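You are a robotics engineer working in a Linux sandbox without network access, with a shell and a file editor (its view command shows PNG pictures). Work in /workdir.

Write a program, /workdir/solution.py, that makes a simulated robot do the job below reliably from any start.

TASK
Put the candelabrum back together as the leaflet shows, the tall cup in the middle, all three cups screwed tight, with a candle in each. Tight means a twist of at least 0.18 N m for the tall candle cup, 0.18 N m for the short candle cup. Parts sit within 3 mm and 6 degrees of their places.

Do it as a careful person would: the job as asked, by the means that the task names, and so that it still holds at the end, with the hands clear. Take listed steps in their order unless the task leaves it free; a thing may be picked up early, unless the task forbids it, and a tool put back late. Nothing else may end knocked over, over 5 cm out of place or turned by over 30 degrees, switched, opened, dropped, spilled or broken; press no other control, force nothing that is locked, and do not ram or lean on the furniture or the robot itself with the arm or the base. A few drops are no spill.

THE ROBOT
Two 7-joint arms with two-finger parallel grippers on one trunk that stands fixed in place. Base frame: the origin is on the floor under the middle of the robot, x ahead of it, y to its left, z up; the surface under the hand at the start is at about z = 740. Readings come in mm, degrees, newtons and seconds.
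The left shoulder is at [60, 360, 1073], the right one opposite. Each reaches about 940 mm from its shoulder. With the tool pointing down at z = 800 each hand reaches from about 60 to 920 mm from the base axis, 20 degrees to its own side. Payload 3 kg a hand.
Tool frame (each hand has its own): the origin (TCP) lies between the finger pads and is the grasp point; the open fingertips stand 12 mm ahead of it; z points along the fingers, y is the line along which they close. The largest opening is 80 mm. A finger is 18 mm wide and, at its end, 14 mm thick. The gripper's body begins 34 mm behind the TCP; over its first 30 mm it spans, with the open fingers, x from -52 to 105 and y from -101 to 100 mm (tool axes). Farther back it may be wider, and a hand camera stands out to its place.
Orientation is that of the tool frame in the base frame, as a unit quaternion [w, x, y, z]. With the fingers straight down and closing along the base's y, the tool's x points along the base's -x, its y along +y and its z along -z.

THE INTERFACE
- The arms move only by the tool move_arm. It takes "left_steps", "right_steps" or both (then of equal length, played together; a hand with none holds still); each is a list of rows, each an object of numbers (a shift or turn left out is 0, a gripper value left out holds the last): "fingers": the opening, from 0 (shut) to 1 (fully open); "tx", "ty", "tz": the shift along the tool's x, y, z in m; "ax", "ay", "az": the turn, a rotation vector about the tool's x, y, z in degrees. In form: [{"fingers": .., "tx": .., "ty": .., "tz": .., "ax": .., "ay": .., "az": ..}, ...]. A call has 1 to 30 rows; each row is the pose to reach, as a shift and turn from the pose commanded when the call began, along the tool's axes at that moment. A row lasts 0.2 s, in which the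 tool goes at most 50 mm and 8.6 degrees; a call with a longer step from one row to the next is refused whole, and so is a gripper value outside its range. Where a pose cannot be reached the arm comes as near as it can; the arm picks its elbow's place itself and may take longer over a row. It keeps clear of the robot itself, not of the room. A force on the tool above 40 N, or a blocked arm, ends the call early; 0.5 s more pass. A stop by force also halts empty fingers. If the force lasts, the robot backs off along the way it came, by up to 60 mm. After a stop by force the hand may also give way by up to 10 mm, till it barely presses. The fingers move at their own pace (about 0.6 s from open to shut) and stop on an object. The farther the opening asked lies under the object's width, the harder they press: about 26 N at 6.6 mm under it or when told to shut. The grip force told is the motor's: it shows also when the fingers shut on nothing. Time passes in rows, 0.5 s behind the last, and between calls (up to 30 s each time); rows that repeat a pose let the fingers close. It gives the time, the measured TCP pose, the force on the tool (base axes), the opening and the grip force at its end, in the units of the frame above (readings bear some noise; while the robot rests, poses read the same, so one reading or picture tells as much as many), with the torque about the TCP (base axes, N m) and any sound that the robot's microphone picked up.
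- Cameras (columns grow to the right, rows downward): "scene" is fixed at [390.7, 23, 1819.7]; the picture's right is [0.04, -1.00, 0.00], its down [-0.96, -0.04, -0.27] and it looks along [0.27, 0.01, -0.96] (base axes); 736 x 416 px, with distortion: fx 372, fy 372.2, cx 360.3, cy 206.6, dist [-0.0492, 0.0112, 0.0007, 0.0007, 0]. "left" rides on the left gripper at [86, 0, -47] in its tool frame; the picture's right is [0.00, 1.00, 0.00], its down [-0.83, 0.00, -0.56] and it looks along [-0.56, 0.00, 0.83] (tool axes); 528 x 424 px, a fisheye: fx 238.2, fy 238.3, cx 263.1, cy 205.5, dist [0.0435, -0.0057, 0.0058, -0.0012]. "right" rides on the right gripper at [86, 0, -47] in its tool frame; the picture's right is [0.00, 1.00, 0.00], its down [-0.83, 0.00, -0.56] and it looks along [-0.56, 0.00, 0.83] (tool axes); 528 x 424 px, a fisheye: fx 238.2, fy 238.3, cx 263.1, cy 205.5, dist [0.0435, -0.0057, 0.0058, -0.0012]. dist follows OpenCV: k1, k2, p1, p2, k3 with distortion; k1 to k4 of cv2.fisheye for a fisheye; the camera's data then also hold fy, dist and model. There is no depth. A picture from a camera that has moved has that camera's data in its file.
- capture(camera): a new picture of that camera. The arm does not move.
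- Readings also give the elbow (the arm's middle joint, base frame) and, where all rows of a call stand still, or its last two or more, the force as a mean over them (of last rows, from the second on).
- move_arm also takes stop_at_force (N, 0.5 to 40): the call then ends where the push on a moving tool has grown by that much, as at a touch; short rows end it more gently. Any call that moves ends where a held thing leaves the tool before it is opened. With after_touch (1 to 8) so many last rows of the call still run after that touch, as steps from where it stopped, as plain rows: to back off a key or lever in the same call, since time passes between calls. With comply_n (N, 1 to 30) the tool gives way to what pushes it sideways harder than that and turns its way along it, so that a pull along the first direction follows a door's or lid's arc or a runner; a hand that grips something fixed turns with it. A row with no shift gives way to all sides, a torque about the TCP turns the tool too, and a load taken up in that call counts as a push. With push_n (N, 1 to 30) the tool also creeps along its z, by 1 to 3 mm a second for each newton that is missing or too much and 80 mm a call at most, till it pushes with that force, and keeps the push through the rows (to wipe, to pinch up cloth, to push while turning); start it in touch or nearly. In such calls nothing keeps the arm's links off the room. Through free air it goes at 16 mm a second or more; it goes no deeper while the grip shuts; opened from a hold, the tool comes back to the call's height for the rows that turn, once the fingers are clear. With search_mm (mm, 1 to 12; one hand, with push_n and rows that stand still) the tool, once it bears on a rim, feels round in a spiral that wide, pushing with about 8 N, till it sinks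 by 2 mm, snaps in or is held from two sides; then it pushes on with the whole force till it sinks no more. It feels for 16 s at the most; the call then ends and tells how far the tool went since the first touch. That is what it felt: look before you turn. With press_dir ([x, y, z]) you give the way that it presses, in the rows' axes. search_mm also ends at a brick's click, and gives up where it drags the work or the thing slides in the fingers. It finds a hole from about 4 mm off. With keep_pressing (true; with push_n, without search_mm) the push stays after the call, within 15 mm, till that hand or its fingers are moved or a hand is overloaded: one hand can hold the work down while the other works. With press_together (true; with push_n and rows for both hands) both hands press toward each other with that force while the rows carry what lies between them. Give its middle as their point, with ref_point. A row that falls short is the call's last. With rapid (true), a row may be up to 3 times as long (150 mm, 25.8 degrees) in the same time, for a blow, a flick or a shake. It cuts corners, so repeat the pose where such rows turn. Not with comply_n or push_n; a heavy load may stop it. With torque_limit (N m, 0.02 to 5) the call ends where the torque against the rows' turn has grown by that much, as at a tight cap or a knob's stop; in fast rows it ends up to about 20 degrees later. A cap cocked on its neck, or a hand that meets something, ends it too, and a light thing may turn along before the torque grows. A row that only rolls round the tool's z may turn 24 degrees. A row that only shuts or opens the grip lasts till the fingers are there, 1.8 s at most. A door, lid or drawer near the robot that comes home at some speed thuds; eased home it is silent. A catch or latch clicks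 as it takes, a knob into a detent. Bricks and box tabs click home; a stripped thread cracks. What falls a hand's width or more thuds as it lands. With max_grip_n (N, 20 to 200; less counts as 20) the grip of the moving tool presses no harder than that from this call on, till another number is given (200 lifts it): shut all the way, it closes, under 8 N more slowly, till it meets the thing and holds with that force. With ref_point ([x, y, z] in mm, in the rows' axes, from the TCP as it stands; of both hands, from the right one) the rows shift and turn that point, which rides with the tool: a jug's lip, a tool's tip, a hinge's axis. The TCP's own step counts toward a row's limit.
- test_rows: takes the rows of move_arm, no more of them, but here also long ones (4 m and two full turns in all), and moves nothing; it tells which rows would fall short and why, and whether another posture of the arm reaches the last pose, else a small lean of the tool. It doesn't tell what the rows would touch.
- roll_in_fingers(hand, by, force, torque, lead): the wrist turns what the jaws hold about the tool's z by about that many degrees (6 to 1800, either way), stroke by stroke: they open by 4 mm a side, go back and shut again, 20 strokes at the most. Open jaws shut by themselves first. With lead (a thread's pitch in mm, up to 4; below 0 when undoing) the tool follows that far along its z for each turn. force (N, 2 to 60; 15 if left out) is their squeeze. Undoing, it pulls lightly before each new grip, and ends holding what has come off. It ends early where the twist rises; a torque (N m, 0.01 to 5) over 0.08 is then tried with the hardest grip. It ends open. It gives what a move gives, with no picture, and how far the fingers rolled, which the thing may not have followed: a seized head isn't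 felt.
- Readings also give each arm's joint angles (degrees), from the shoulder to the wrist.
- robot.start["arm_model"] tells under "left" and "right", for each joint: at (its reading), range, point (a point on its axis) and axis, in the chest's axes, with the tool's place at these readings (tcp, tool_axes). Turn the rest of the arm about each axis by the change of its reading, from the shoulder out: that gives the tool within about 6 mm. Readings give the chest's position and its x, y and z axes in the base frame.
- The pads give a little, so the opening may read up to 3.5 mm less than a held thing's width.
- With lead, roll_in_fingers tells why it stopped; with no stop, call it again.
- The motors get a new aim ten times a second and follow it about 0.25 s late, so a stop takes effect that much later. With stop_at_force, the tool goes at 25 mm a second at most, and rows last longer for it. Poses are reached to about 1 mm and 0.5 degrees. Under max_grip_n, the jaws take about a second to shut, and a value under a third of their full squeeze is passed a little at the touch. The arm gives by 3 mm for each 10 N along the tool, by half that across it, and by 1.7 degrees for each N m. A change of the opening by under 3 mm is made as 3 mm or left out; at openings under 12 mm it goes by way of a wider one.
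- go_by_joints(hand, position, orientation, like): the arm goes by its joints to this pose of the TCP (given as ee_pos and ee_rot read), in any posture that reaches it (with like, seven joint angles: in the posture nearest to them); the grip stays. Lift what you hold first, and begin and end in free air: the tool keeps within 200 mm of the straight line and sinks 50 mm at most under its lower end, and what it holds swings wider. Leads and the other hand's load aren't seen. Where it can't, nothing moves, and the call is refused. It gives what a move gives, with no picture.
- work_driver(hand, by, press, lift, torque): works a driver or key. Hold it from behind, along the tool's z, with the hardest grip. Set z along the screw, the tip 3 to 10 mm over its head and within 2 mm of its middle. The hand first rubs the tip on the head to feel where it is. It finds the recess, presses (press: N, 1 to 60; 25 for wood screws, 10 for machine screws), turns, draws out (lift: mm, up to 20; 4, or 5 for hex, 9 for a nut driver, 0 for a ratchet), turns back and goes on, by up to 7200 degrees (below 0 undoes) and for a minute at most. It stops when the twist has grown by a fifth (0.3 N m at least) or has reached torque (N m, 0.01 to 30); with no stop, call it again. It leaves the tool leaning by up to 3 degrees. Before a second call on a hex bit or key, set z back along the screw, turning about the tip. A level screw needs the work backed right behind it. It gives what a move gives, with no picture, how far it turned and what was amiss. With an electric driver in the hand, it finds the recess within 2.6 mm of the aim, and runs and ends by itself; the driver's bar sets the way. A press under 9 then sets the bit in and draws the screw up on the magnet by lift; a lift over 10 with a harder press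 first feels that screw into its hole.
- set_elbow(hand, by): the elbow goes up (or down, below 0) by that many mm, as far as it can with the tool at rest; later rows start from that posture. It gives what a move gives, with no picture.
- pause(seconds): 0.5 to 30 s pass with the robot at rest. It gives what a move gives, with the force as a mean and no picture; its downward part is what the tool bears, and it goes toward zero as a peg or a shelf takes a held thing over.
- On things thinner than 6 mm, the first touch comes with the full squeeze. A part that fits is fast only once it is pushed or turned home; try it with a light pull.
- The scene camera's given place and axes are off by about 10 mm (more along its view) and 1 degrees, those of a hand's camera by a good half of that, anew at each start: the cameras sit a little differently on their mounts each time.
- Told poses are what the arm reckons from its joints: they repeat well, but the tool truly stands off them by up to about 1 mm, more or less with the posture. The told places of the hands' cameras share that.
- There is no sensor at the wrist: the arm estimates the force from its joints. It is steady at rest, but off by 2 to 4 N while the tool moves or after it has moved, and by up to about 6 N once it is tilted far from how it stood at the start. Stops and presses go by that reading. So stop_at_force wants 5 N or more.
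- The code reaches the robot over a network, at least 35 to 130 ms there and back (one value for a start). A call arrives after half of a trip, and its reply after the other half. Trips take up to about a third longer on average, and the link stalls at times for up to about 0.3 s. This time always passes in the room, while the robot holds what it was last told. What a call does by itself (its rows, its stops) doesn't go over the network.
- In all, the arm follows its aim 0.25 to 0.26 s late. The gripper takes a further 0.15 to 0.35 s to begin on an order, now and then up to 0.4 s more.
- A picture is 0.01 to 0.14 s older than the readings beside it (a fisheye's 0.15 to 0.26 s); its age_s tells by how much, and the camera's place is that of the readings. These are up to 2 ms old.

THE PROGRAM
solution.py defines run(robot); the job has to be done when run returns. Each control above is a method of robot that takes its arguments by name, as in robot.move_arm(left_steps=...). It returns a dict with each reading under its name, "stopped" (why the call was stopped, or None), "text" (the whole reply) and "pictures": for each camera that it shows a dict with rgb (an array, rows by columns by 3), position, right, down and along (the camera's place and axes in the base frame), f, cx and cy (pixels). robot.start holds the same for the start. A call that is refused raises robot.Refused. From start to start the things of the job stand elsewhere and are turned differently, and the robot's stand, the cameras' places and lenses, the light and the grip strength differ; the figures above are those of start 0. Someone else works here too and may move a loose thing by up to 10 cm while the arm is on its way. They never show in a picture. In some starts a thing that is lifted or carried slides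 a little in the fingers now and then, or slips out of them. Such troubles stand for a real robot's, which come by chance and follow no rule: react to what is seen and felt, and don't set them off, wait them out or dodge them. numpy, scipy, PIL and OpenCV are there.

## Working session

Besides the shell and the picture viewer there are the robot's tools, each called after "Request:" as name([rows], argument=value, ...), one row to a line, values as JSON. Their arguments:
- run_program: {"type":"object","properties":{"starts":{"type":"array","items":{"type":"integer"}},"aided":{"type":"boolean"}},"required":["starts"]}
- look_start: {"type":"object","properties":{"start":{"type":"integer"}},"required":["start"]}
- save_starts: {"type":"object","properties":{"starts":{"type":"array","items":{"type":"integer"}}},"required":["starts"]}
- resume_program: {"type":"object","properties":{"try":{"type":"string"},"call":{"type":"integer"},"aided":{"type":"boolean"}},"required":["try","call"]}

Start 0 reads:
t: 0.0
left_ee_pos: [478.9, 277.5, 1084.4]
left_ee_rot: [0.0, 0.001, 1.0, 0.0]
left_ft_force: [0.0, 0.0, 0.0]
left_ft_torque: [0.0, 0.0, 0.0]
left_gripper_width: 80.0
left_gripper_force: 0.1
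left_joint angles: [4.3, -21.7, 6.4, 139.3, 2.6, 62.3, 8.9]
left_elbow: [19.0, 354.0, 1397.1]
right_ee_pos: [660.7, -185.1, 1083.3]
right_ee_rot: [0.0, 0.0, 1.0, 0.0]
right_ft_force: [0.0, 0.0, 0.0]
right_ft_torque: [0.0, 0.0, 0.0]
right_gripper_width: 80.0
right_gripper_force: 0.0
right_joint angles: [12.3, 13.1, 4.4, 99.7, -1.1, 67.3, 17.0]
right_elbow: [206.9, -322.1, 1362.0]
chest position: [0.1, -0.1, 1073.1]
chest axes: [[1.0, -0.0004, 0.0], [0.0004, 1.0, 0.0], [0.0, 0.0, 1.0]]
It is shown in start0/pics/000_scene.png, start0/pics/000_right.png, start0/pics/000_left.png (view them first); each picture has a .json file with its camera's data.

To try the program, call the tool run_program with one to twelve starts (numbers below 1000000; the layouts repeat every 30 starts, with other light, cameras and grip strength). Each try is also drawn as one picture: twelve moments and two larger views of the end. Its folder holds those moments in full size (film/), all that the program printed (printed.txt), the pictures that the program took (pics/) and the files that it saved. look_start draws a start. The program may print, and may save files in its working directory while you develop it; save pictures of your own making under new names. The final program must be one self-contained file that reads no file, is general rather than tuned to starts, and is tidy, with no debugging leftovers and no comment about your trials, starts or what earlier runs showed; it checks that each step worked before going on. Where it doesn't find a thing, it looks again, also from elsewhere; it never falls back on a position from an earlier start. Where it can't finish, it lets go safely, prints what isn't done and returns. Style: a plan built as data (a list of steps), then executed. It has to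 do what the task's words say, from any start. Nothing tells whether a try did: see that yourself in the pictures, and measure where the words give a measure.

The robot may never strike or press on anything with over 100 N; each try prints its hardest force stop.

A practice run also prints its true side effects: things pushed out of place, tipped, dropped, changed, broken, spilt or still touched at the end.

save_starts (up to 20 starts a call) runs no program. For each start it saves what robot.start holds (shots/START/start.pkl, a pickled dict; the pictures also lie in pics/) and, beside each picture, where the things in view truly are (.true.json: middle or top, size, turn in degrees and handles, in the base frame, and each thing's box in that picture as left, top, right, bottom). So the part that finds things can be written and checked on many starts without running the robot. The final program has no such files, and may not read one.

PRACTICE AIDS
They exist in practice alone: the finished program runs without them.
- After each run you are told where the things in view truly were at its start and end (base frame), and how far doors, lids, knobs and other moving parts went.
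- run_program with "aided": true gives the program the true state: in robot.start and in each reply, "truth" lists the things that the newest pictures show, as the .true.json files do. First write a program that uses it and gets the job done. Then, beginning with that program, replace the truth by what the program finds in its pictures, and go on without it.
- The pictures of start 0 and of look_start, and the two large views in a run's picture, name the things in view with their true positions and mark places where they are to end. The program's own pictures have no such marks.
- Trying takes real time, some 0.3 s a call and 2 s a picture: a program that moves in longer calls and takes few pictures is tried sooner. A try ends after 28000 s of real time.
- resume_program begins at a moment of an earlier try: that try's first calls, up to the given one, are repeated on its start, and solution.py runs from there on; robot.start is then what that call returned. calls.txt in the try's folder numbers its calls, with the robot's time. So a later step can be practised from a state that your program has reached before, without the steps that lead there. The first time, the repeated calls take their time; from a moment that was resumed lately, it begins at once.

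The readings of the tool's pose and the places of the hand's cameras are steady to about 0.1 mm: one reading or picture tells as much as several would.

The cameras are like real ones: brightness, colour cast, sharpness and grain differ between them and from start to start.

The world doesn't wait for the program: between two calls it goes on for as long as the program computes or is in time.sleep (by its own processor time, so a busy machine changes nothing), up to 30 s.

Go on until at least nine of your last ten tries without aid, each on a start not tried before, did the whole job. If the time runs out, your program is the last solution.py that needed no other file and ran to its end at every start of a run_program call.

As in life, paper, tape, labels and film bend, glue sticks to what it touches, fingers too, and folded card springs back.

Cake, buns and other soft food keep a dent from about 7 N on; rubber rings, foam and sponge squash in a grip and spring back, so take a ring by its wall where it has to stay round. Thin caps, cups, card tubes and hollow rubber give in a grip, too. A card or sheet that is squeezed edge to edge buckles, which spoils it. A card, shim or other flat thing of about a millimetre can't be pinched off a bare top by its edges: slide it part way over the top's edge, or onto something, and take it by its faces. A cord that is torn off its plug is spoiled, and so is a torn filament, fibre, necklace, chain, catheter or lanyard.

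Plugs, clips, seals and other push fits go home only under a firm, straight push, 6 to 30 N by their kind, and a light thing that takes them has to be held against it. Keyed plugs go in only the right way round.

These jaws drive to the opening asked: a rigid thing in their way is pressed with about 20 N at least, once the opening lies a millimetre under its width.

```bash
cd /workdir; ls -laR . | head -50; cat start0/pics/*.json; nproc; free -g; python3 -V; pip list 2>/dev/null
```

```text
.:
total 16
drwxr-xr-x  4 agent agent 4096 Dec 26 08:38 .
drwxr-xr-x 22 root  root  4096 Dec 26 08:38 ..
drwxr-xr-x  2 agent agent 4096 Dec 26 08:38 pics
drwxr-xr-x  3 agent agent 4096 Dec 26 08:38 start0

./pics:
total 8
drwxr-xr-x 2 agent agent 4096 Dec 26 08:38 .
drwxr-xr-x 4 agent agent 4096 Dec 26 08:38 ..

./start0:
total 12
drwxr-xr-x 3 agent agent 4096 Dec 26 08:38 .
drwxr-xr-x 4 agent agent 4096 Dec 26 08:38 ..
drwxr-xr-x 2 agent agent 4096 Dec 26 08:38 pics

./start0/pics:
total 1048
drwxr-xr-x 2 agent agent   4096 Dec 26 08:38 .
drwxr-xr-x 3 agent agent   4096 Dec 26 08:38 ..
-rw-r--r-- 1 agent agent    270 Jan  1  1970 000_left.json
-rw-r--r-- 1 agent agent 283841 Jan  1  1970 000_left.png
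-rw-r--r-- 1 agent agent    272 Jan  1  1970 000_right.json
-rw-r--r-- 1 agent agent 310824 Jan  1  1970 000_right.png
-rw-r--r-- 1 agent agent    273 Jan  1  1970 000_scene.json
-rw-r--r-- 1 agent agent 451281 Jan  1  1970 000_scene.png
{"position": [392.6, 278.3, 1131.8], "right": [0.0006, 1.0, 0.0014], "down": [0.8277, -0.0013, 0.5613], "along": [0.5613, 0.0008, -0.8277], "f": 238.2, "cx": 263.1, "cy": 205.5, "fy": 238.3, "dist": [0.0435, -0.0057, 0.0058, -0.0012], "model": "fisheye", "age_s": 0.199}{"position": [575.0, -185.3, 1130.5], "right": [0.0003, 1.0, 0.0001], "down": [0.8267, -0.0003, 0.5626], "along": [0.5626, -0.0001, -0.8267], "f": 238.2, "cx": 263.1, "cy": 205.5, "fy": 238.3, "dist": [0.0435, -0.0057, 0.0058, -0.0012], "model": "fisheye", "age_s": 0.237}{"position": [390.7, 23.0, 1819.7], "right": [0.0365, -0.9993, 0.0], "down": [-0.9624, -0.0351, -0.2693], "along": [0.2691, 0.0098, -0.9631], "f": 372.0, "cx": 360.3, "cy": 206.6, "fy": 372.2, "dist": [-0.0492, 0.0112, 0.0007, 0.0007, 0], "model": "radial", "age_s": 0.053}2
               total        used        free      shared  buff/cache   available
Mem:               3           0           3           0           0           3
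Swap:              0           0           0
Python 3.13.15
```

View /workdir/start0/pics/000_scene.png

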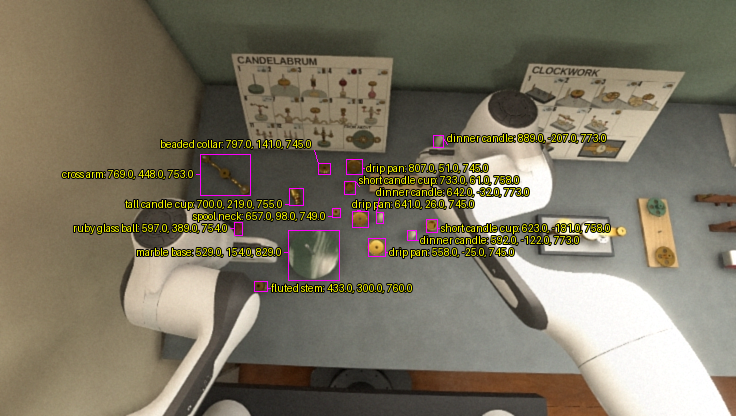

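View /workdir/start0/pics/000_right.png

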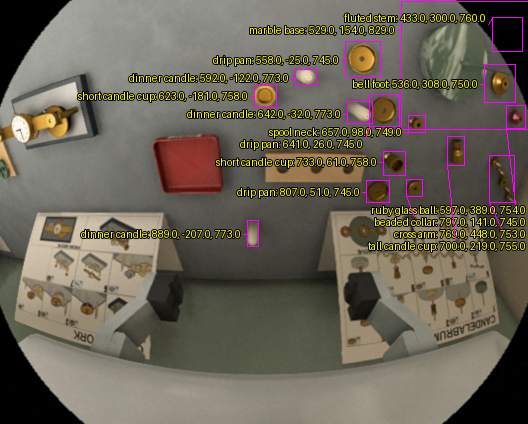

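View /workdir/start0/pics/000_left.png

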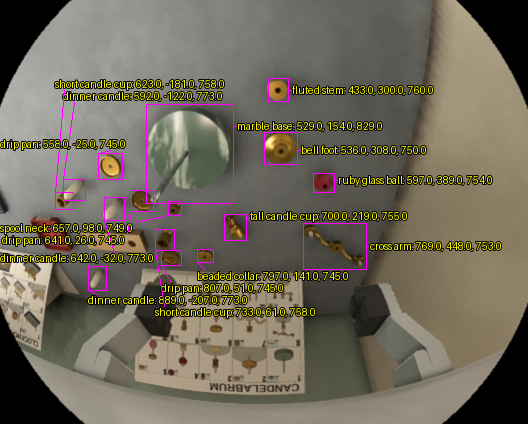

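Request:
save_starts(starts=[0,1,2,3,4,5,6,7,8,9,10,11,12,13,14,15,16,17,18,19])

```text
shots/0: start.pkl, pics/000_scene.true.json, pics/000_right.true.json, pics/000_left.true.json
shots/1: start.pkl, pics/000_scene.true.json, pics/000_right.true.json, pics/000_left.true.json
shots/2: start.pkl, pics/000_scene.true.json, pics/000_right.true.json, pics/000_left.true.json
shots/3: start.pkl, pics/000_scene.true.json, pics/000_right.true.json, pics/000_left.true.json
shots/4: start.pkl, pics/000_scene.true.json, pics/000_right.true.json, pics/000_left.true.json
shots/5: start.pkl, pics/000_scene.true.json, pics/000_right.true.json, pics/000_left.true.json
shots/6: start.pkl, pics/000_scene.true.json, pics/000_right.true.json, pics/000_left.true.json
shots/7: start.pkl, pics/000_scene.true.json, pics/000_right.true.json, pics/000_left.true.json
shots/8: start.pkl, pics/000_scene.true.json, pics/000_right.true.json, pics/000_left.true.json
shots/9: start.pkl, pics/000_scene.true.json, pics/000_right.true.json, pics/000_left.true.json
shots/10: start.pkl, pics/000_scene.true.json, pics/000_right.true.json, pics/000_left.true.json
shots/11: start.pkl, pics/000_scene.true.json, pics/000_right.true.json, pics/000_left.true.json
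shots/12: start.pkl, pics/000_scene.true.json, pics/000_right.true.json, pics/000_left.true.json
shots/13: start.pkl, pics/000_scene.true.json, pics/000_right.true.json, pics/000_left.true.json
shots/14: start.pkl, pics/000_scene.true.json, pics/000_right.true.json, pics/000_left.true.json
shots/15: start.pkl, pics/000_scene.true.json, pics/000_right.true.json, pics/000_left.true.json
shots/16: start.pkl, pics/000_scene.true.json, pics/000_right.true.json, pics/000_left.true.json
shots/17: start.pkl, pics/000_scene.true.json, pics/000_right.true.json, pics/000_left.true.json
shots/18: start.pkl, pics/000_scene.true.json, pics/000_right.true.json, pics/000_left.true.json
shots/19: start.pkl, pics/000_scene.true.json, pics/000_right.true.json, pics/000_left.true.json
```

Request:
save_starts(starts=[20,21,22,23,24,25,26,27,28,29])

```text
shots/20: start.pkl, pics/000_scene.true.json, pics/000_right.true.json, pics/000_left.true.json
shots/21: start.pkl, pics/000_scene.true.json, pics/000_right.true.json, pics/000_left.true.json
shots/22: start.pkl, pics/000_scene.true.json, pics/000_right.true.json, pics/000_left.true.json
shots/23: start.pkl, pics/000_scene.true.json, pics/000_right.true.json, pics/000_left.true.json
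shots/24: start.pkl, pics/000_scene.true.json, pics/000_right.true.json, pics/000_left.true.json
shots/25: start.pkl, pics/000_scene.true.json, pics/000_right.true.json, pics/000_left.true.json
shots/26: start.pkl, pics/000_scene.true.json, pics/000_right.true.json, pics/000_left.true.json
shots/27: start.pkl, pics/000_scene.true.json, pics/000_right.true.json, pics/000_left.true.json
shots/28: start.pkl, pics/000_scene.true.json, pics/000_right.true.json, pics/000_left.true.json
shots/29: start.pkl, pics/000_scene.true.json, pics/000_right.true.json, pics/000_left.true.json
```

```bash
cd /workdir; ls shots/0 shots/0/pics; cat shots/0/pics/000_scene.true.json; echo; python3 -c "
import pickle
s=pickle.load(open('shots/0/start.pkl','rb'))
for k,v in s.items():
    if k=='pictures':
        for c,p in v.items(): print(c,{a:(b if a!='rgb' else b.shape) for a,b in p.items()})
    else: print(k,v)
"; python3 -c "import cv2,scipy,numpy,PIL;print(cv2.__version__,scipy.__version__,numpy.__version__,PIL.__version__)"; python3 -c "import torch"; python3 -c "import sklearn"; python3 -c "import matplotlib"; which gcc g++ cc; ls /usr/local/lib/python3*/site-packages
```

```text
shots/0:
pics
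start.pkl

shots/0/pics:
000_left.json
000_left.png
000_left.true.json
000_right.json
000_right.png
000_right.true.json
000_scene.json
000_scene.png
000_scene.true.json
{"time_s": 0.0, "things": [{"name": "marble base", "centre": [529.0, 154.0, 829.0], "size": [140.0, 140.0, 179.0], "yaw": -101.0, "tilt": 0, "foot_top_z": [740.0, 919.0], "box": [288, 230, 339, 280]}, {"name": "bell foot", "centre": [536.0, 308.0, 750.0], "size": [56.0, 56.0, 20.0], "yaw": -102.0, "tilt": 0, "foot_top_z": [740.0, 760.0]}, {"name": "fluted stem", "centre": [433.0, 300.0, 760.0], "size": [27.0, 27.0, 40.0], "yaw": 19.0, "tilt": 0, "foot_top_z": [740.0, 780.0], "box": [254, 281, 267, 291]}, {"name": "ruby glass ball", "centre": [597.0, 389.0, 754.0], "size": [36.0, 36.0, 28.0], "yaw": 13.0, "tilt": 0, "foot_top_z": [740.0, 768.0], "box": [234, 222, 242, 235]}, {"name": "beaded collar", "centre": [797.0, 141.0, 745.0], "size": [36.0, 36.0, 10.0], "yaw": 75.0, "tilt": 0, "foot_top_z": [740.0, 750.0], "box": [318, 163, 330, 174]}, {"name": "cross arm", "centre": [769.0, 448.0, 753.0], "size": [198.0, 30.0, 27.0], "yaw": 54.0, "tilt": 0, "foot_top_z": [740.0, 767.0], "box": [200, 154, 250, 195]}, {"name": "spool neck", "centre": [657.0, 98.0, 749.0], "size": [21.0, 21.0, 18.0], "yaw": 124.0, "tilt": 0, "foot_top_z": [740.0, 758.0], "box": [332, 208, 340, 217]}, {"name": "drip pan", "centre": [641.0, 26.0, 745.0], "size": [48.0, 48.0, 10.0], "yaw": -176.0, "tilt": 0, "foot_top_z": [740.0, 750.0], "box": [352, 211, 368, 227]}, {"name": "dinner candle", "centre": [642.0, -32.0, 773.0], "size": [20.0, 20.0, 66.0], "yaw": -163.0, "tilt": 0, "foot_top_z": [740.0, 806.0], "box": [376, 212, 383, 223]}, {"name": "drip pan", "centre": [807.0, 51.0, 745.0], "size": [48.0, 48.0, 10.0], "yaw": 31.0, "tilt":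 0, "foot_top_z": [740.0, 750.0], "box": [346, 159, 362, 174]}, {"name": "dinner candle", "centre": [592.0, -122.0, 773.0], "size": [20.0, 20.0, 66.0], "yaw": -100.0, "tilt": 0, "foot_top_z": [740.0, 806.0], "box": [407, 230, 416, 240]}, {"name": "drip pan", "centre": [558.0, -25.0, 745.0], "size": [48.0, 48.0, 10.0], "yaw": -67.0, "tilt": 0, "foot_top_z": [740.0, 750.0], "box": [368, 238, 385, 256]}, {"name": "dinner candle", "centre": [889.0, -207.0, 773.0], "size": [20.0, 20.0, 66.0], "yaw": -148.0, "tilt": 0, "foot_top_z": [740.0, 806.0], "box": [433, 135, 443, 147]}, {"name": "tall candle cup", "centre": [700.0, 219.0, 755.0], "size": [30.0, 30.0, 45.0], "yaw": -158.0, "tilt": 85, "foot_top_z": [738.0, 772.0], "box": [289, 188, 303, 205]}, {"name": "short candle cup", "centre": [733.0, 61.0, 758.0], "size": [30.0, 30.0, 36.0], "yaw": -122.0, "tilt": 0, "foot_top_z": [740.0, 776.0], "box": [344, 181, 355, 194]}, {"name": "short candle cup", "centre": [623.0, -181.0, 758.0], "size": [30.0, 30.0, 36.0], "yaw": -133.0, "tilt": 0, "foot_top_z": [740.0, 776.0], "box": [426, 219, 437, 232]}]}
stopped None
text t: 0.0
left_ee_pos: [478.9, 277.5, 1084.4]
left_ee_rot: [0.0, 0.001, 1.0, 0.0]
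left_ft_force: [0.0, 0.0, 0.0]
left_ft_torque: [0.0, 0.0, 0.0]
left_gripper_width: 80.0
left_gripper_force: 0.1
left_joint angles: [4.3, -21.7, 6.4, 139.3, 2.6, 62.3, 8.9]
left_elbow: [19.0, 354.0, 1397.1]
right_ee_pos: [660.7, -185.1, 1083.3]
right_ee_rot: [0.0, 0.0, 1.0, 0.0]
right_ft_force: [0.0, 0.0, 0.0]
right_ft_torque: [0.0, 0.0, 0.0]
right_gripper_width: 80.0
right_gripper_force: 0.0
right_joint angles: [12.3, 13.1, 4.4, 99.7, -1.1, 67.3, 17.0]
right_elbow: [206.9, -322.1, 1362.0]
chest position: [0.1, -0.1, 1073.1]
chest axes: [[1.0, -0.0004, 0.0], [0.0004, 1.0, 0.0], [0.0, 0.0, 1.0]]
t 0.0
left_ee_pos [478.9, 277.5, 1084.4]
left_ee_rot [0.0, 0.001, 1.0, 0.0]
left_ft_force [0.0, 0.0, 0.0]
left_ft_torque [0.0, 0.0, 0.0]
left_gripper_width 80.0
left_gripper_force 0.1
left_joint angles [4.3, -21.7, 6.4, 139.3, 2.6, 62.3, 8.9]
left_elbow [19.0, 354.0, 1397.1]
right_ee_pos [660.7, -185.1, 1083.3]
right_ee_rot [0.0, 0.0, 1.0, 0.0]
right_ft_force [0.0, 0.0, 0.0]
right_ft_torque [0.0, 0.0, 0.0]
right_gripper_width 80.0
right_gripper_force 0.0
right_joint angles [12.3, 13.1, 4.4, 99.7, -1.1, 67.3, 17.0]
right_elbow [206.9, -322.1, 1362.0]
chest position [0.1, -0.1, 1073.1]
chest axes [[1.0, -0.0004, 0.0], [0.0004, 1.0, 0.0], [0.0, 0.0, 1.0]]
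scene {'position': array([ 390.7,   23. , 1819.7]), 'right': array([ 0.0365, -0.9993,  0.    ]), 'down': array([-0.9624, -0.0351, -0.2693]), 'along': array([ 0.2691,  0.0098, -0.9631]), 'f': 372.0, 'cx': 360.3, 'cy': 206.6, 'fy': 372.2, 'dist': array([-0.0492,  0.0112,  0.0007,  0.0007,  0.    ]), 'model': 'radial', 'age_s': 0.053, 'rgb': (416, 736, 3)}
right {'position': array([ 575. , -185.3, 1130.5]), 'right': array([3.e-04, 1.e+00, 1.e-04]), 'down': array([ 8.267e-01, -3.000e-04,  5.626e-01]), 'along': array([ 5.626e-01, -1.000e-04, -8.267e-01]), 'f': 238.2, 'cx': 263.1, 'cy': 205.5, 'fy': 238.3, 'dist': array([ 0.0435, -0.0057,  0.0058, -0.0012]), 'model': 'fisheye', 'age_s': 0.237, 'rgb': (424, 528, 3)}
left {'position': array([ 392.6,  278.3, 1131.8]), 'right': array([6.0e-04, 1.0e+00, 1.4e-03]), 'down': array([ 0.8277, -0.0013,  0.5613]), 'along': array([ 5.613e-01,  8.000e-04, -8.277e-01]), 'f': 238.2, 'cx': 263.1, 'cy': 205.5, 'fy': 238.3, 'dist': array([ 0.0435, -0.0057,  0.0058, -0.0012]), 'model': 'fisheye', 'age_s': 0.199, 'rgb': (424, 528, 3)}
arm_model {'left': {'at': [4.26, -21.7, 6.39, 139.31, 2.63, 62.34, 8.93], 'range': [[-164.0, 164.0], [-99.0, 99.0], [-164.0, 164.0], [6.0, 174.0], [-164.0, 164.0], [-33.0, 179.0], [-209.0, 119.0]], 'point': [[60.0, 360.0, 0.0], [60.0, 360.0, 0.0], [-56.5, 368.7, 293.6], [18.7, 353.9, 323.9], [391.8, 291.1, 218.3], [391.8, 291.1, 218.3], [478.7, 277.5, 111.3]], 'axis': [[0.0, 0.0, -1.0], [0.0742, 0.9972, 0.0], [0.3688, -0.0275, -0.9291], [0.177, 0.9834, 0.0412], [-0.8745, 0.1379, 0.465], [0.1561, 0.9877, 0.0006], [0.0008, -0.0008, 1.0]], 'slides': [False, False, False, False, False, False, False], 'tcp': [478.6, 277.6, 11.3], 'tool_axes': [[-1.0, 0.0009, 0.0008], [0.0009, 1.0, 0.0008], [-0.0008, 0.0008, -1.0]]}, 'right':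 {'at': [12.31, 13.06, 4.35, 99.66, -1.11, 67.3, 17.0], 'range': [[-164.0, 164.0], [-99.0, 99.0], [-164.0, 164.0], [6.0, 174.0], [-164.0, 164.0], [-33.0, 179.0], [-209.0, 119.0]], 'point': [[60.0, -360.0, 0.0], [60.0, -360.0, 0.0], [129.8, -344.8, 307.8], [206.7, -321.6, 289.2], [576.5, -210.4, 217.3], [576.5, -210.4, 217.3], [660.7, -184.8, 110.3]], 'axis': [[0.0, 0.0, 1.0], [-0.2133, 0.977, 0.0], [0.2208, 0.0482, 0.9741], [-0.2848, 0.9584, 0.0171], [0.8825, 0.2692, -0.3856], [-0.292, 0.9564, -0.0007], [0.0004, -0.0006, -1.0]], 'slides': [False, False, False, False, False, False, False], 'tcp': [660.7, -184.8, 10.3], 'tool_axes': [[-1.0, 0.0005, -0.0004], [0.0005, 1.0, -0.0006], [0.0004, -0.0006, -1.0]]}}
4.12.0 1.16.1 2.3.5 12.3.0Traceback (most recent call last):
  File "<string>", line 1, in <module>
    import torch
ModuleNotFoundError: No module named 'torch'
Traceback (most recent call last):
  File "<string>", line 1, in <module>
    import sklearn
ModuleNotFoundError: No module named 'sklearn'
Traceback (most recent call last):
  File "<string>", line 1, in <module>
    import matplotlib
ModuleNotFoundError: No module named 'matplotlib'
which: no gcc in (/usr/local/sbin:/usr/local/bin:/usr/sbin:/usr/bin:/sbin:/bin)
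which: no g++ in (/usr/local/sbin:/usr/local/bin:/usr/sbin:/usr/bin:/sbin:/bin)
which: no cc in (/usr/local/sbin:/usr/local/bin:/usr/sbin:/usr/bin:/sbin:/bin)
```

```bash
cd /workdir; mkdir -p dev out; cat > dev/summ.py <<'E'
import json,pickle,numpy as np
def truth(i):
    seen=[]
    for c in ['scene','left','right']:
        for t in json.load(open(f'/workdir/shots/{i}/pics/000_{c}.true.json'))['things']:
            if not any(s['name']==t['name'] and s['centre']==t['centre'] for s in seen): seen.append(t)
    return seen
if __name__=='__main__':
  for i in range(30):
    s=pickle.load(open(f'shots/{i}/start.pkl','rb'))
    print('==',i,s['left_ee_pos'],s['right_ee_pos'],s['chest position'],s['pictures']['scene']['position'])
    for t in sorted(truth(i),key=lambda t:t['name']):
        print('  ',t['name'],t['centre'],t['size'],t['yaw'],t['tilt'],t['foot_top_z'],{k:v for k,v in t.items() if k not in('name','centre','size','yaw','tilt','foot_top_z','box')} or '')
E
python3 dev/summ.py | head -190
python3 -c "
from PIL import Image
for k in range(5):
    W=Image.new('RGB',(736*2,416*3))
    for j in range(6):
        W.paste(Image.open(f'shots/{k*6+j}/pics/000_scene.png'),(736*(j%2),416*(j//2)))
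    W.save(f'out/scenes{k}.png')
"
```

```text
== 0 [478.9, 277.5, 1084.4] [660.7, -185.1, 1083.3] [0.1, -0.1, 1073.1] [ 390.7   23.  1819.7]
   beaded collar [797.0, 141.0, 745.0] [36.0, 36.0, 10.0] 75.0 0 [740.0, 750.0] 
   bell foot [536.0, 308.0, 750.0] [56.0, 56.0, 20.0] -102.0 0 [740.0, 760.0] 
   cross arm [769.0, 448.0, 753.0] [198.0, 30.0, 27.0] 54.0 0 [740.0, 767.0] 
   dinner candle [642.0, -32.0, 773.0] [20.0, 20.0, 66.0] -163.0 0 [740.0, 806.0] 
   dinner candle [592.0, -122.0, 773.0] [20.0, 20.0, 66.0] -100.0 0 [740.0, 806.0] 
   dinner candle [889.0, -207.0, 773.0] [20.0, 20.0, 66.0] -148.0 0 [740.0, 806.0] 
   drip pan [641.0, 26.0, 745.0] [48.0, 48.0, 10.0] -176.0 0 [740.0, 750.0] 
   drip pan [807.0, 51.0, 745.0] [48.0, 48.0, 10.0] 31.0 0 [740.0, 750.0] 
   drip pan [558.0, -25.0, 745.0] [48.0, 48.0, 10.0] -67.0 0 [740.0, 750.0] 
   fluted stem [433.0, 300.0, 760.0] [27.0, 27.0, 40.0] 19.0 0 [740.0, 780.0] 
   marble base [529.0, 154.0, 829.0] [140.0, 140.0, 179.0] -101.0 0 [740.0, 919.0] 
   ruby glass ball [597.0, 389.0, 754.0] [36.0, 36.0, 28.0] 13.0 0 [740.0, 768.0] 
   short candle cup [733.0, 61.0, 758.0] [30.0, 30.0, 36.0] -122.0 0 [740.0, 776.0] 
   short candle cup [623.0, -181.0, 758.0] [30.0, 30.0, 36.0] -133.0 0 [740.0, 776.0] 
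   spool neck [657.0, 98.0, 749.0] [21.0, 21.0, 18.0] 124.0 0 [740.0, 758.0] 
   tall candle cup [700.0, 219.0, 755.0] [30.0, 30.0, 45.0] -158.0 85 [738.0, 772.0] 
== 1 [511.2, 391.8, 1068.4] [622.9, -159.5, 1085.7] [-0.1, -0.0, 1073.0] [ 186.3 -609.3 1503.5]
   beaded collar [755.0, 347.0, 745.0] [36.0, 36.0, 10.0] 95.0 0 [740.0, 750.0] 
   bell foot [668.0, 264.0, 750.0] [56.0, 56.0, 20.0] -133.0 0 [740.0, 760.0] 
   cross arm [742.0, 454.0, 753.0] [198.0, 30.0, 27.0] 16.0 0 [740.0, 767.0] 
   dinner candle [450.0, 144.0, 773.0] [20.0, 20.0, 66.0] -44.0 0 [740.0, 806.0] 
   dinner candle [713.0, 151.0, 773.0] [20.0, 20.0, 66.0] 33.0 0 [740.0, 806.0] 
   dinner candle [816.0, -205.0, 773.0] [20.0, 20.0, 66.0] -105.0 0 [740.0, 806.0] 
   drip pan [571.0, 21.0, 745.0] [48.0, 48.0, 10.0] -57.0 0 [740.0, 750.0] 
   drip pan [478.0, -228.0, 745.0] [48.0, 48.0, 10.0] -154.0 0 [740.0, 750.0] 
   drip pan [366.0, 55.0, 745.0] [48.0, 48.0, 10.0] -140.0 0 [740.0, 750.0] 
   fluted stem [539.0, 125.0, 760.0] [27.0, 27.0, 40.0] -6.0 0 [740.0, 780.0] 
   marble base [508.0, 293.0, 829.0] [140.0, 140.0, 179.0] 79.0 0 [740.0, 919.0] 
   ruby glass ball [388.0, 441.0, 754.0] [36.0, 36.0, 28.0] 78.0 0 [740.0, 768.0] 
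   short candle cup [627.0, 158.0, 758.0] [30.0, 30.0, 36.0] 90.0 0 [740.0, 776.0] 
   short candle cup [601.0, -90.0, 758.0] [30.0, 30.0, 36.0] 130.0 0 [740.0, 776.0] 
   spool neck [753.0, 278.0, 749.0] [21.0, 21.0, 18.0] 178.0 0 [740.0, 758.0] 
   tall candle cup [645.0, 4.0, 755.0] [30.0, 30.0, 45.0] -99.0 85 [738.0, 772.0] 
== 2 [481.1, 424.9, 1086.4] [480.1, -70.0, 1002.4] [0.0, 0.0, 1073.1] [  49.4 -751.3 1513.3]
   beaded collar [864.0, 134.0, 745.0] [36.0, 36.0, 10.0] -127.0 0 [740.0, 750.0] 
   bell foot [689.0, 376.0, 750.0] [56.0, 56.0, 20.0] 5.0 0 [740.0, 760.0] 
   cross arm [481.0, 487.0, 753.0] [198.0, 30.0, 27.0] -42.0 0 [740.0, 767.0] 
   dinner candle [890.0, -199.0, 773.0] [20.0, 20.0, 66.0] -164.0 0 [740.0, 806.0] 
   dinner candle [757.0, 50.0, 773.0] [20.0, 20.0, 66.0] -39.0 0 [740.0, 806.0] 
   dinner candle [669.0, -12.0, 773.0] [20.0, 20.0, 66.0] 100.0 0 [740.0, 806.0] 
   drip pan [519.0, 154.0, 745.0] [48.0, 48.0, 10.0] -51.0 0 [740.0, 750.0] 
   drip pan [782.0, 119.0, 745.0] [48.0, 48.0, 10.0] -170.0 0 [740.0, 750.0] 
   drip pan [673.0, -141.0, 745.0] [48.0, 48.0, 10.0] -50.0 0 [740.0, 750.0] 
   fluted stem [560.0, 256.0, 760.0] [27.0, 27.0, 40.0] 91.0 0 [740.0, 780.0] 
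   marble base [660.0, 215.0, 829.0] [140.0, 140.0, 179.0] -90.0 0 [740.0, 919.0] 
   ruby glass ball [782.0, 485.0, 754.0] [36.0, 36.0, 28.0] 169.0 0 [740.0, 768.0] 
   short candle cup [590.0, 104.0, 758.0] [30.0, 30.0, 36.0] 57.0 0 [740.0, 776.0] 
   short candle cup [513.0, 60.0, 758.0] [30.0, 30.0, 36.0] -20.0 0 [740.0, 776.0] 
   spool neck [470.0, 232.0, 749.0] [21.0, 21.0, 18.0] -144.0 0 [740.0, 758.0] 
   tall candle cup [783.0, 269.0, 755.0] [30.0, 30.0, 45.0] -113.0 85 [738.0, 772.0] 
== 3 [484.5, 343.6, 990.7] [603.1, -161.0, 1029.4] [0.0, -0.0, 1073.0] [ 166.9 -635.4 1075.9]
   beaded collar [862.0, 202.0, 745.0] [36.0, 36.0, 10.0] 50.0 0 [740.0, 750.0] 
   bell foot [522.0, 131.0, 750.0] [56.0, 56.0, 20.0] 75.0 0 [740.0, 760.0] 
   cross arm [829.0, 485.0, 753.0] [198.0, 30.0, 27.0] 112.0 0 [740.0, 767.0] 
   dinner candle [833.0, 304.0, 773.0] [20.0, 20.0, 66.0] 73.0 0 [740.0, 806.0] 
   dinner candle [598.0, -240.0, 773.0] [20.0, 20.0, 66.0] -20.0 0 [740.0, 806.0] 
   dinner candle [879.0, -74.0, 773.0] [20.0, 20.0, 66.0] -169.0 0 [740.0, 806.0] 
   drip pan [719.0, 388.0, 745.0] [48.0, 48.0, 10.0] -143.0 0 [740.0, 750.0] 
   drip pan [611.0, 0.0, 745.0] [48.0, 48.0, 10.0] -170.0 0 [740.0, 750.0] 
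   drip pan [440.0, 111.0, 745.0] [48.0, 48.0, 10.0] 164.0 0 [740.0, 750.0] 
   fluted stem [685.0, 563.0, 760.0] [27.0, 27.0, 40.0] 86.0 0 [740.0, 780.0] 
   marble base [702.0, 250.0, 829.0] [140.0, 140.0, 179.0] -72.0 0 [740.0, 919.0] 
   ruby glass ball [635.0, 376.0, 754.0] [36.0, 36.0, 28.0] -172.0 0 [740.0, 768.0] 
   short candle cup [637.0, 65.0, 758.0] [30.0, 30.0, 36.0] 127.0 0 [740.0, 776.0] 
   short candle cup [711.0, -135.0, 758.0] [30.0, 30.0, 36.0] 79.0 0 [740.0, 776.0] 
   spool neck [631.0, 481.0, 749.0] [21.0, 21.0, 18.0] 49.0 0 [740.0, 758.0] 
   tall candle cup [798.0, 116.0, 755.0] [30.0, 30.0, 45.0] 52.0 85 [738.0, 772.0] 
== 4 [491.9, 323.1, 998.2] [638.3, -195.1, 1057.2] [-0.0, -0.1, 1072.9] [ 395.7  224.6 1805.8]
   beaded collar [520.0, 323.0, 745.0] [36.0, 36.0, 10.0] 133.0 0 [740.0, 750.0] 
   bell foot [478.0, 168.0, 750.0] [56.0, 56.0, 20.0] -35.0 0 [740.0, 760.0] 
   cross arm [779.0, 405.0, 753.0] [198.0, 30.0, 27.0] 95.0 0 [740.0, 767.0] 
   dinner candle [757.0, -13.0, 773.0] [20.0, 20.0, 66.0] 132.0 0 [740.0, 806.0] 
   dinner candle [785.0, -80.0, 773.0] [20.0, 20.0, 66.0] -20.0 0 [740.0, 806.0] 
   dinner candle [867.0, -144.0, 773.0] [20.0, 20.0, 66.0] -92.0 0 [740.0, 806.0] 
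   drip pan [703.0, 73.0, 745.0] [48.0, 48.0, 10.0] 158.0 0 [740.0, 750.0] 
   drip pan [512.0, -213.0, 745.0] [48.0, 48.0, 10.0] 157.0 0 [740.0, 750.0] 
   drip pan [509.0, 29.0, 745.0] [48.0, 48.0, 10.0] -69.0 0 [740.0, 750.0] 
   fluted stem [397.0, 498.0, 760.0] [27.0, 27.0, 40.0] 118.0 0 [740.0, 780.0] 
   marble base [643.0, 221.0, 829.0] [140.0, 140.0, 179.0] 0.0 0 [740.0, 919.0] 
   ruby glass ball [665.0, 472.0, 754.0] [36.0, 36.0, 28.0] -6.0 0 [740.0, 768.0] 
   short candle cup [544.0, -88.0, 758.0] [30.0, 30.0, 36.0] -78.0 0 [740.0, 776.0] 
   short candle cup [624.0, -109.0, 758.0] [30.0, 30.0, 36.0] -4.0 0 [740.0, 776.0] 
   spool neck [702.0, 394.0, 749.0] [21.0, 21.0, 18.0] 116.0 0 [740.0, 758.0] 
   tall candle cup [558.0, 105.0, 755.0] [30.0, 30.0, 45.0] -126.0 85 [738.0, 772.0] 
== 5 [500.6, 368.2, 1015.5] [607.4, -30.4, 1050.5] [-0.1, 0.0, 1073.0] [ 187.1 -508.4 1066.1]
   beaded collar [443.0, 436.0, 745.0] [36.0, 36.0, 10.0] -35.0 0 [740.0, 750.0] 
   bell foot [687.0, 533.0, 750.0] [56.0, 56.0, 20.0] 160.0 0 [740.0, 760.0] 
   cross arm [756.0, 372.0, 753.0] [198.0, 30.0, 27.0] -119.0 0 [740.0, 767.0] 
   dinner candle [576.0, 140.0, 773.0] [20.0, 20.0, 66.0] -23.0 0 [740.0, 806.0] 
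   dinner candle [659.0, -29.0, 773.0] [20.0, 20.0, 66.0] 126.0 0 [740.0, 806.0] 
   dinner candle [787.0, -120.0, 773.0] [20.0, 20.0, 66.0] 130.0 0 [740.0, 806.0] 
   drip pan [525.0, -66.0, 745.0] [48.0, 48.0, 10.0] -114.0 0 [740.0, 750.0] 
   drip pan [852.0, 14.0, 745.0] [48.0, 48.0, 10.0] 128.0 0 [740.0, 750.0] 
   drip pan [750.0, 224.0, 745.0] [48.0, 48.0, 10.0] -94.0 0 [740.0, 750.0] 
   fluted stem [564.0, 571.0, 760.0] [27.0, 27.0, 40.0] -22.0 0 [740.0, 780.0] 
   marble base [583.0, 273.0, 829.0] [140.0, 140.0, 179.0] -168.0 0 [740.0, 919.0] 
   ruby glass ball [561.0, 415.0, 754.0] [36.0, 36.0, 28.0] 53.0 0 [740.0, 768.0] 
   short candle cup [493.0, 141.0, 758.0] [30.0, 30.0, 36.0] -152.0 0 [740.0, 776.0] 
   short candle cup [670.0, -117.0, 758.0] [30.0, 30.0, 36.0] 138.0 0 [740.0, 776.0] 
   spool neck [439.0, 525.0, 749.0] [21.0, 21.0, 18.0] -170.0 0 [740.0, 758.0] 
   tall candle cup [493.0, 22.0, 755.0] [30.0, 30.0, 45.0] -43.0 85 [738.0, 772.0] 
== 6 [512.4, 310.0, 1075.5] [671.8, -163.8, 1084.2] [0.0, -0.0, 1073.0] [ 341.3   79.2 1757.9]
   beaded collar [812.0, 269.0, 745.0] [36.0, 36.0, 10.0] -84.0 0 [740.0, 750.0] 
   bell foot [582.0, 431.0, 750.0] [56.0, 56.0, 20.0] 68.0 0 [740.0, 760.0] 
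   cross arm [831.0, 417.0, 753.0] [198.0, 30.0, 27.0] -100.0 0 [740.0, 767.0] 
   dinner candle [815.0, 119.0, 773.0] [20.0, 20.0, 66.0] -143.0 0 [740.0, 806.0] 
   dinner candle [480.0, 20.0, 773.0] [20.0, 20.0, 66.0] 49.0 0 [740.0, 806.0] 
   dinner candle [733.0, -113.0, 773.0] [20.0, 20.0, 66.0] 64.0 0 [740.0, 806.0] 
   drip pan [447.0, 222.0, 745.0] [48.0, 48.0, 10.0] 77.0 0 [740.0, 750.0] 
   drip pan [617.0, -156.0, 745.0] [48.0, 48.0, 10.0] -152.0 0 [740.0, 750.0] 
   drip pan [614.0, -23.0, 745.0] [48.0, 48.0, 10.0] -111.0 0 [740.0, 750.0] 
   fluted stem [785.0, 208.0, 760.0] [27.0, 27.0, 40.0] 70.0 0 [740.0, 780.0] 
   marble base [660.0, 215.0, 829.0] [140.0, 140.0, 179.0] -90.0 0 [740.0, 919.0] 
   ruby glass ball [692.0, 327.0, 754.0] [36.0, 36.0, 28.0] 166.0 0 [740.0, 768.0] 
   short candle cup [616.0, 103.0, 758.0] [30.0, 30.0, 36.0] 31.0 0 [740.0, 776.0] 
   short candle cup [690.0, -184.0, 758.0] [30.0, 30.0, 36.0] -33.0 0 [740.0, 776.0] 
   spool neck [660.0, 389.0, 749.0] [21.0, 21.0, 18.0] -22.0 0 [740.0, 758.0] 
   tall candle cup [533.0, 243.0, 755.0] [30.0, 30.0, 45.0] 146.0 85 [738.0, 772.0] 
== 7 [467.6, 352.3, 1011.5] [407.6, -47.8, 1046.6] [-0.1, -0.0, 1073.1] [ 137.6 -686.  2124.3]
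   beaded collar [909.0, 261.0, 745.0] [36.0, 36.0, 10.0] 155.0 0 [740.0, 750.0] 
   bell foot [751.0, 398.0, 750.0] [56.0, 56.0, 20.0] 13.0 0 [740.0, 760.0] 
   cross arm [842.0, 487.0, 753.0] [198.0, 30.0, 27.0] -176.0 0 [740.0, 767.0] 
   dinner candle [772.0, 15.0, 773.0] [20.0, 20.0, 66.0] 92.0 0 [740.0, 806.0] 
   dinner candle [521.0, 145.0, 773.0] [20.0, 20.0, 66.0] 72.0 0 [740.0, 806.0] 
   dinner candle [548.0, 0.0, 773.0] [20.0, 20.0, 66.0] 135.0 0 [740.0, 806.0] 
   drip pan [602.0, 250.0, 745.0] [48.0, 48.0, 10.0] 27.0 0 [740.0, 750.0] 
   drip pan [504.0, 82.0, 745.0] [48.0, 48.0, 10.0] -25.0 0 [740.0, 750.0] 
   drip pan [700.0, -2.0, 745.0] [48.0, 48.0, 10.0] -147.0 0 [740.0, 750.0] 
   fluted stem [759.0, 612.0, 760.0] [27.0, 27.0, 40.0] 46.0 0 [740.0, 780.0] 
   marble base [738.0, 257.0, 829.0] [140.0, 140.0, 179.0] -87.0 0 [740.0, 919.0] 
   ruby glass ball [757.0, 547.0, 754.0] [36.0, 36.0, 28.0] 82.0 0 [740.0, 768.0] 
   short candle cup [691.0, 125.0, 758.0] [30.0, 30.0, 36.0] 61.0 0 [740.0, 776.0] 
   short candle cup [747.0, 65.0, 758.0] [30.0, 30.0, 36.0] -83.0 0 [740.0, 776.0] 
   spool neck [662.0, 433.0, 749.0] [21.0, 21.0, 18.0] -94.0 0 [740.0, 758.0] 
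   tall candle cup [851.0, 153.0, 755.0] [30.0, 30.0, 45.0] -70.0 85 [738.0, 772.0] 
== 8 [508.2, 362.6, 1026.0] [644.3, -207.9, 1046.4] [0.0, -0.0, 1073.0] [ 480.2   43.7 1803.3]
   beaded collar [445.0, 285.0, 745.0] [36.0, 36.0, 10.0] 167.0 0 [740.0, 750.0] 
   bell foot [765.0, 461.0, 750.0] [56.0, 56.0, 20.0] -85.0 0 [740.0, 760.0] 
   cross arm [732.0, 301.0, 753.0] [198.0, 30.0, 27.0] -11.0 0 [740.0, 767.0] 
   dinner candle [751.0, 75.0, 773.0] [20.0, 20.0, 66.0] -136.0 0 [740.0, 806.0] 
   dinner candle [540.0, 0.0, 773.0] [20.0, 20.0, 66.0] -120.0 0 [740.0, 806.0] 
   dinner candle [869.0, -158.0, 773.0] [20.0, 20.0, 66.0] 92.0 0 [740.0, 806.0] 
   drip pan [472.0, 108.0, 745.0] [48.0, 48.0, 10.0] -60.0 0 [740.0, 750.0] 
   drip pan [859.0, 118.0, 745.0] [48.0, 48.0, 10.0] -128.0 0 [740.0, 750.0] 
   drip pan [453.0, -190.0, 745.0] [48.0, 48.0, 10.0] -51.0 0 [740.0, 750.0] 
   fluted stem [663.0, 409.0, 760.0] [27.0, 27.0, 40.0] -24.0 0 [740.0, 780.0] 
   marble base [649.0, 138.0, 829.0] [140.0, 140.0, 179.0] -91.0 0 [740.0, 919.0] 
   ruby glass ball [779.0, 376.0, 754.0] [36.0, 36.0, 28.0] -105.0 0 [740.0, 768.0] 
   short candle cup [779.0, 149.0, 758.0] [30.0, 30.0, 36.0] -154.0 0 [740.0, 776.0] 
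   short candle cup [602.0, -117.0, 758.0] [30.0, 30.0, 36.0] 140.0 0 [740.0, 776.0] 
   spool neck [571.0, 275.0, 749.0] [21.0, 21.0, 18.0] 42.0 0 [740.0, 758.0] 
   tall candle cup [701.0, 9.0, 755.0] [30.0, 30.0, 45.0] -3.0 85 [738.0, 772.0] 
== 9 [381.5, 393.4, 1042.7] [407.3, -50.0, 1084.7] [0.1, 0.1, 1072.9] [ 326.4  104.6 1839.7]
   beaded collar [682.0, 6.0, 745.0] [36.0, 36.0, 10.0] 170.0 0 [740.0, 750.0] 
   bell foot [768.0, 39.0, 750.0] [56.0, 56.0, 20.0] 98.0 0 [740.0, 760.0] 
   cross arm [770.0, 426.0, 753.0] [198.0, 30.0, 27.0] -80.0 0 [740.0, 767.0] 
   dinner candle [589.0, 249.0, 773.0] [20.0, 20.0, 66.0] 19.0 0 [740.0, 806.0] 
   dinner candle [536.0, 43.0, 773.0] [20.0, 20.0, 66.0] 178.0 0 [740.0, 806.0] 
   dinner candle [786.0, -219.0, 773.0] [20.0, 20.0, 66.0] -135.0 0 [740.0, 806.0] 
   drip pan [677.0, 133.0, 745.0] [48.0, 48.0, 10.0] -47.0 0 [740.0, 750.0] 
   drip pan [433.0, 80.0, 745.0] [48.0, 48.0, 10.0] 81.0 0 [740.0, 750.0] 
   drip pan [577.0, -152.0, 745.0] [48.0, 48.0, 10.0] -117.0 0 [740.0, 750.0] 
   fluted stem [596.0, 350.0, 760.0] [27.0, 27.0, 40.0] 120.0 0 [740.0, 780.0] 
   marble base [455.0, 275.0, 829.0] [140.0, 140.0, 179.0] 23.0 0 [740.0, 919.0] 
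   ruby glass ball [501.0, 409.0, 754.0] [36.0, 36.0, 28.0] -165.0 0 [740.0, 768.0] 
   short candle cup [542.0, 130.0, 758.0] [30.0, 30.0, 36.0] -102.0 0 [740.0, 776.0] 
   short candle cup [649.0, -68.0, 758.0] [30.0, 30.0, 36.0] 165.0 0 [740.0, 776.0] 
   spool neck [467.0, 475.0, 749.0] [21.0, 21.0, 18.0] -38.0 0 [740.0, 758.0] 
   tall candle cup [707.0, 269.0, 755.0] [30.0, 30.0, 45.0] -86.0 85 [738.0, 772.0] 
== 10 [446.1, 291.3, 1049.3] [523.0, -187.6, 1011.2] [-0.0, 0.1, 1072.9] [ 366.4   66.4 1781.9]
   beaded collar [477.0, 165.0, 745.0] [36.0, 36.0, 10.0] 95.0 0 [740.0, 750.0] 
   bell foot [792.0, 341.0, 750.0] [56.0, 56.0, 20.0] -93.0 0 [740.0, 760.0] 
   cross arm [740.0, 263.0, 753.0] [198.0, 30.0, 27.0] -9.0 0 [740.0, 767.0] 
   dinner candle [430.0, 104.0, 773.0] [20.0, 20.0, 66.0] -155.0 0 [740.0, 806.0] 
   dinner candle [655.0, 189.0, 773.0] [20.0, 20.0, 66.0] -13.0 0 [740.0, 806.0] 
   dinner candle [837.0, -19.0, 773.0] [20.0, 20.0, 66.0] -77.0 0 [740.0, 806.0] 
   drip pan [529.0, -112.0, 745.0] [48.0, 48.0, 10.0] -44.0 0 [740.0, 750.0] 
   drip pan [753.0, 120.0, 745.0] [48.0, 48.0, 10.0] -155.0 0 [740.0, 750.0] 
   drip pan [519.0, -207.0, 745.0] [48.0, 48.0, 10.0] 171.0 0 [740.0, 750.0] 
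   fluted stem [724.0, 420.0, 760.0] [27.0, 27.0, 40.0] -82.0 0 [740.0, 780.0] 
   marble base [603.0, 79.0, 829.0] [140.0, 140.0, 179.0] -95.0 0 [740.0, 919.0] 
   ruby glass ball [438.0, 366.0, 754.0] [36.0, 36.0, 28.0] 166.0 0 [740.0, 768.0] 
   short candle cup [823.0, 79.0, 758.0] [30.0, 30.0, 36.0] -98.0 0 [740.0, 776.0] 
   short candle cup [631.0, -147.0, 758.0] [30.0, 30.0, 36.0] 105.0 0 [740.0, 776.0] 
   spool neck [549.0, 213.0, 749.0] [21.0, 21.0, 18.0] 129.0 0 [740.0, 758.0] 
   tall candle cup [464.0, 282.0, 755.0] [30.0, 30.0, 45.0] 71.0 85 [738.0, 772.0] 
== 11 [563.1, 392.5, 1063.9] [653.2, -124.7, 1001.8] [-0.0, 0.0, 1073.1] [ 535.4  236.7 1790.4]
   beaded collar [688.0, 407.0, 745.0] [36.0, 36.0, 10.0] -15.0 0 [740.0, 750.0] 
   bell foot [800.0, 382.0, 750.0] [56.0, 56.0, 20.0] -151.0 0 [740.0, 760.0] Traceback (most recent call last):
  File "/workdir/dev/summ.py", line 13, in <module>
    print('  ',t['name'],t['centre'],t['size'],t['yaw'],t['tilt'],t['foot_top_z'],{k:v for k,v in t.items() if k not in('name','centre','size','yaw','tilt','foot_top_z','box')} or '')
    ~~~~~^^^^^^^^^^^^^^^^^^^^^^^^^^^^^^^^^^^^^^^^^^^^^^^^^^^^^^^^^^^^^^^^^^^^^^^^^^^^^^^^^^^^^^^^^^^^^^^^^^^^^^^^^^^^^^^^^^^^^^^^^^^^^^^^^^^^^^^^^^^^^^^^^^^^^^^^^^^^^^^^^^^^^^^^^^^^^^
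BrokenPipeError: [Errno 32] Broken pipe
```

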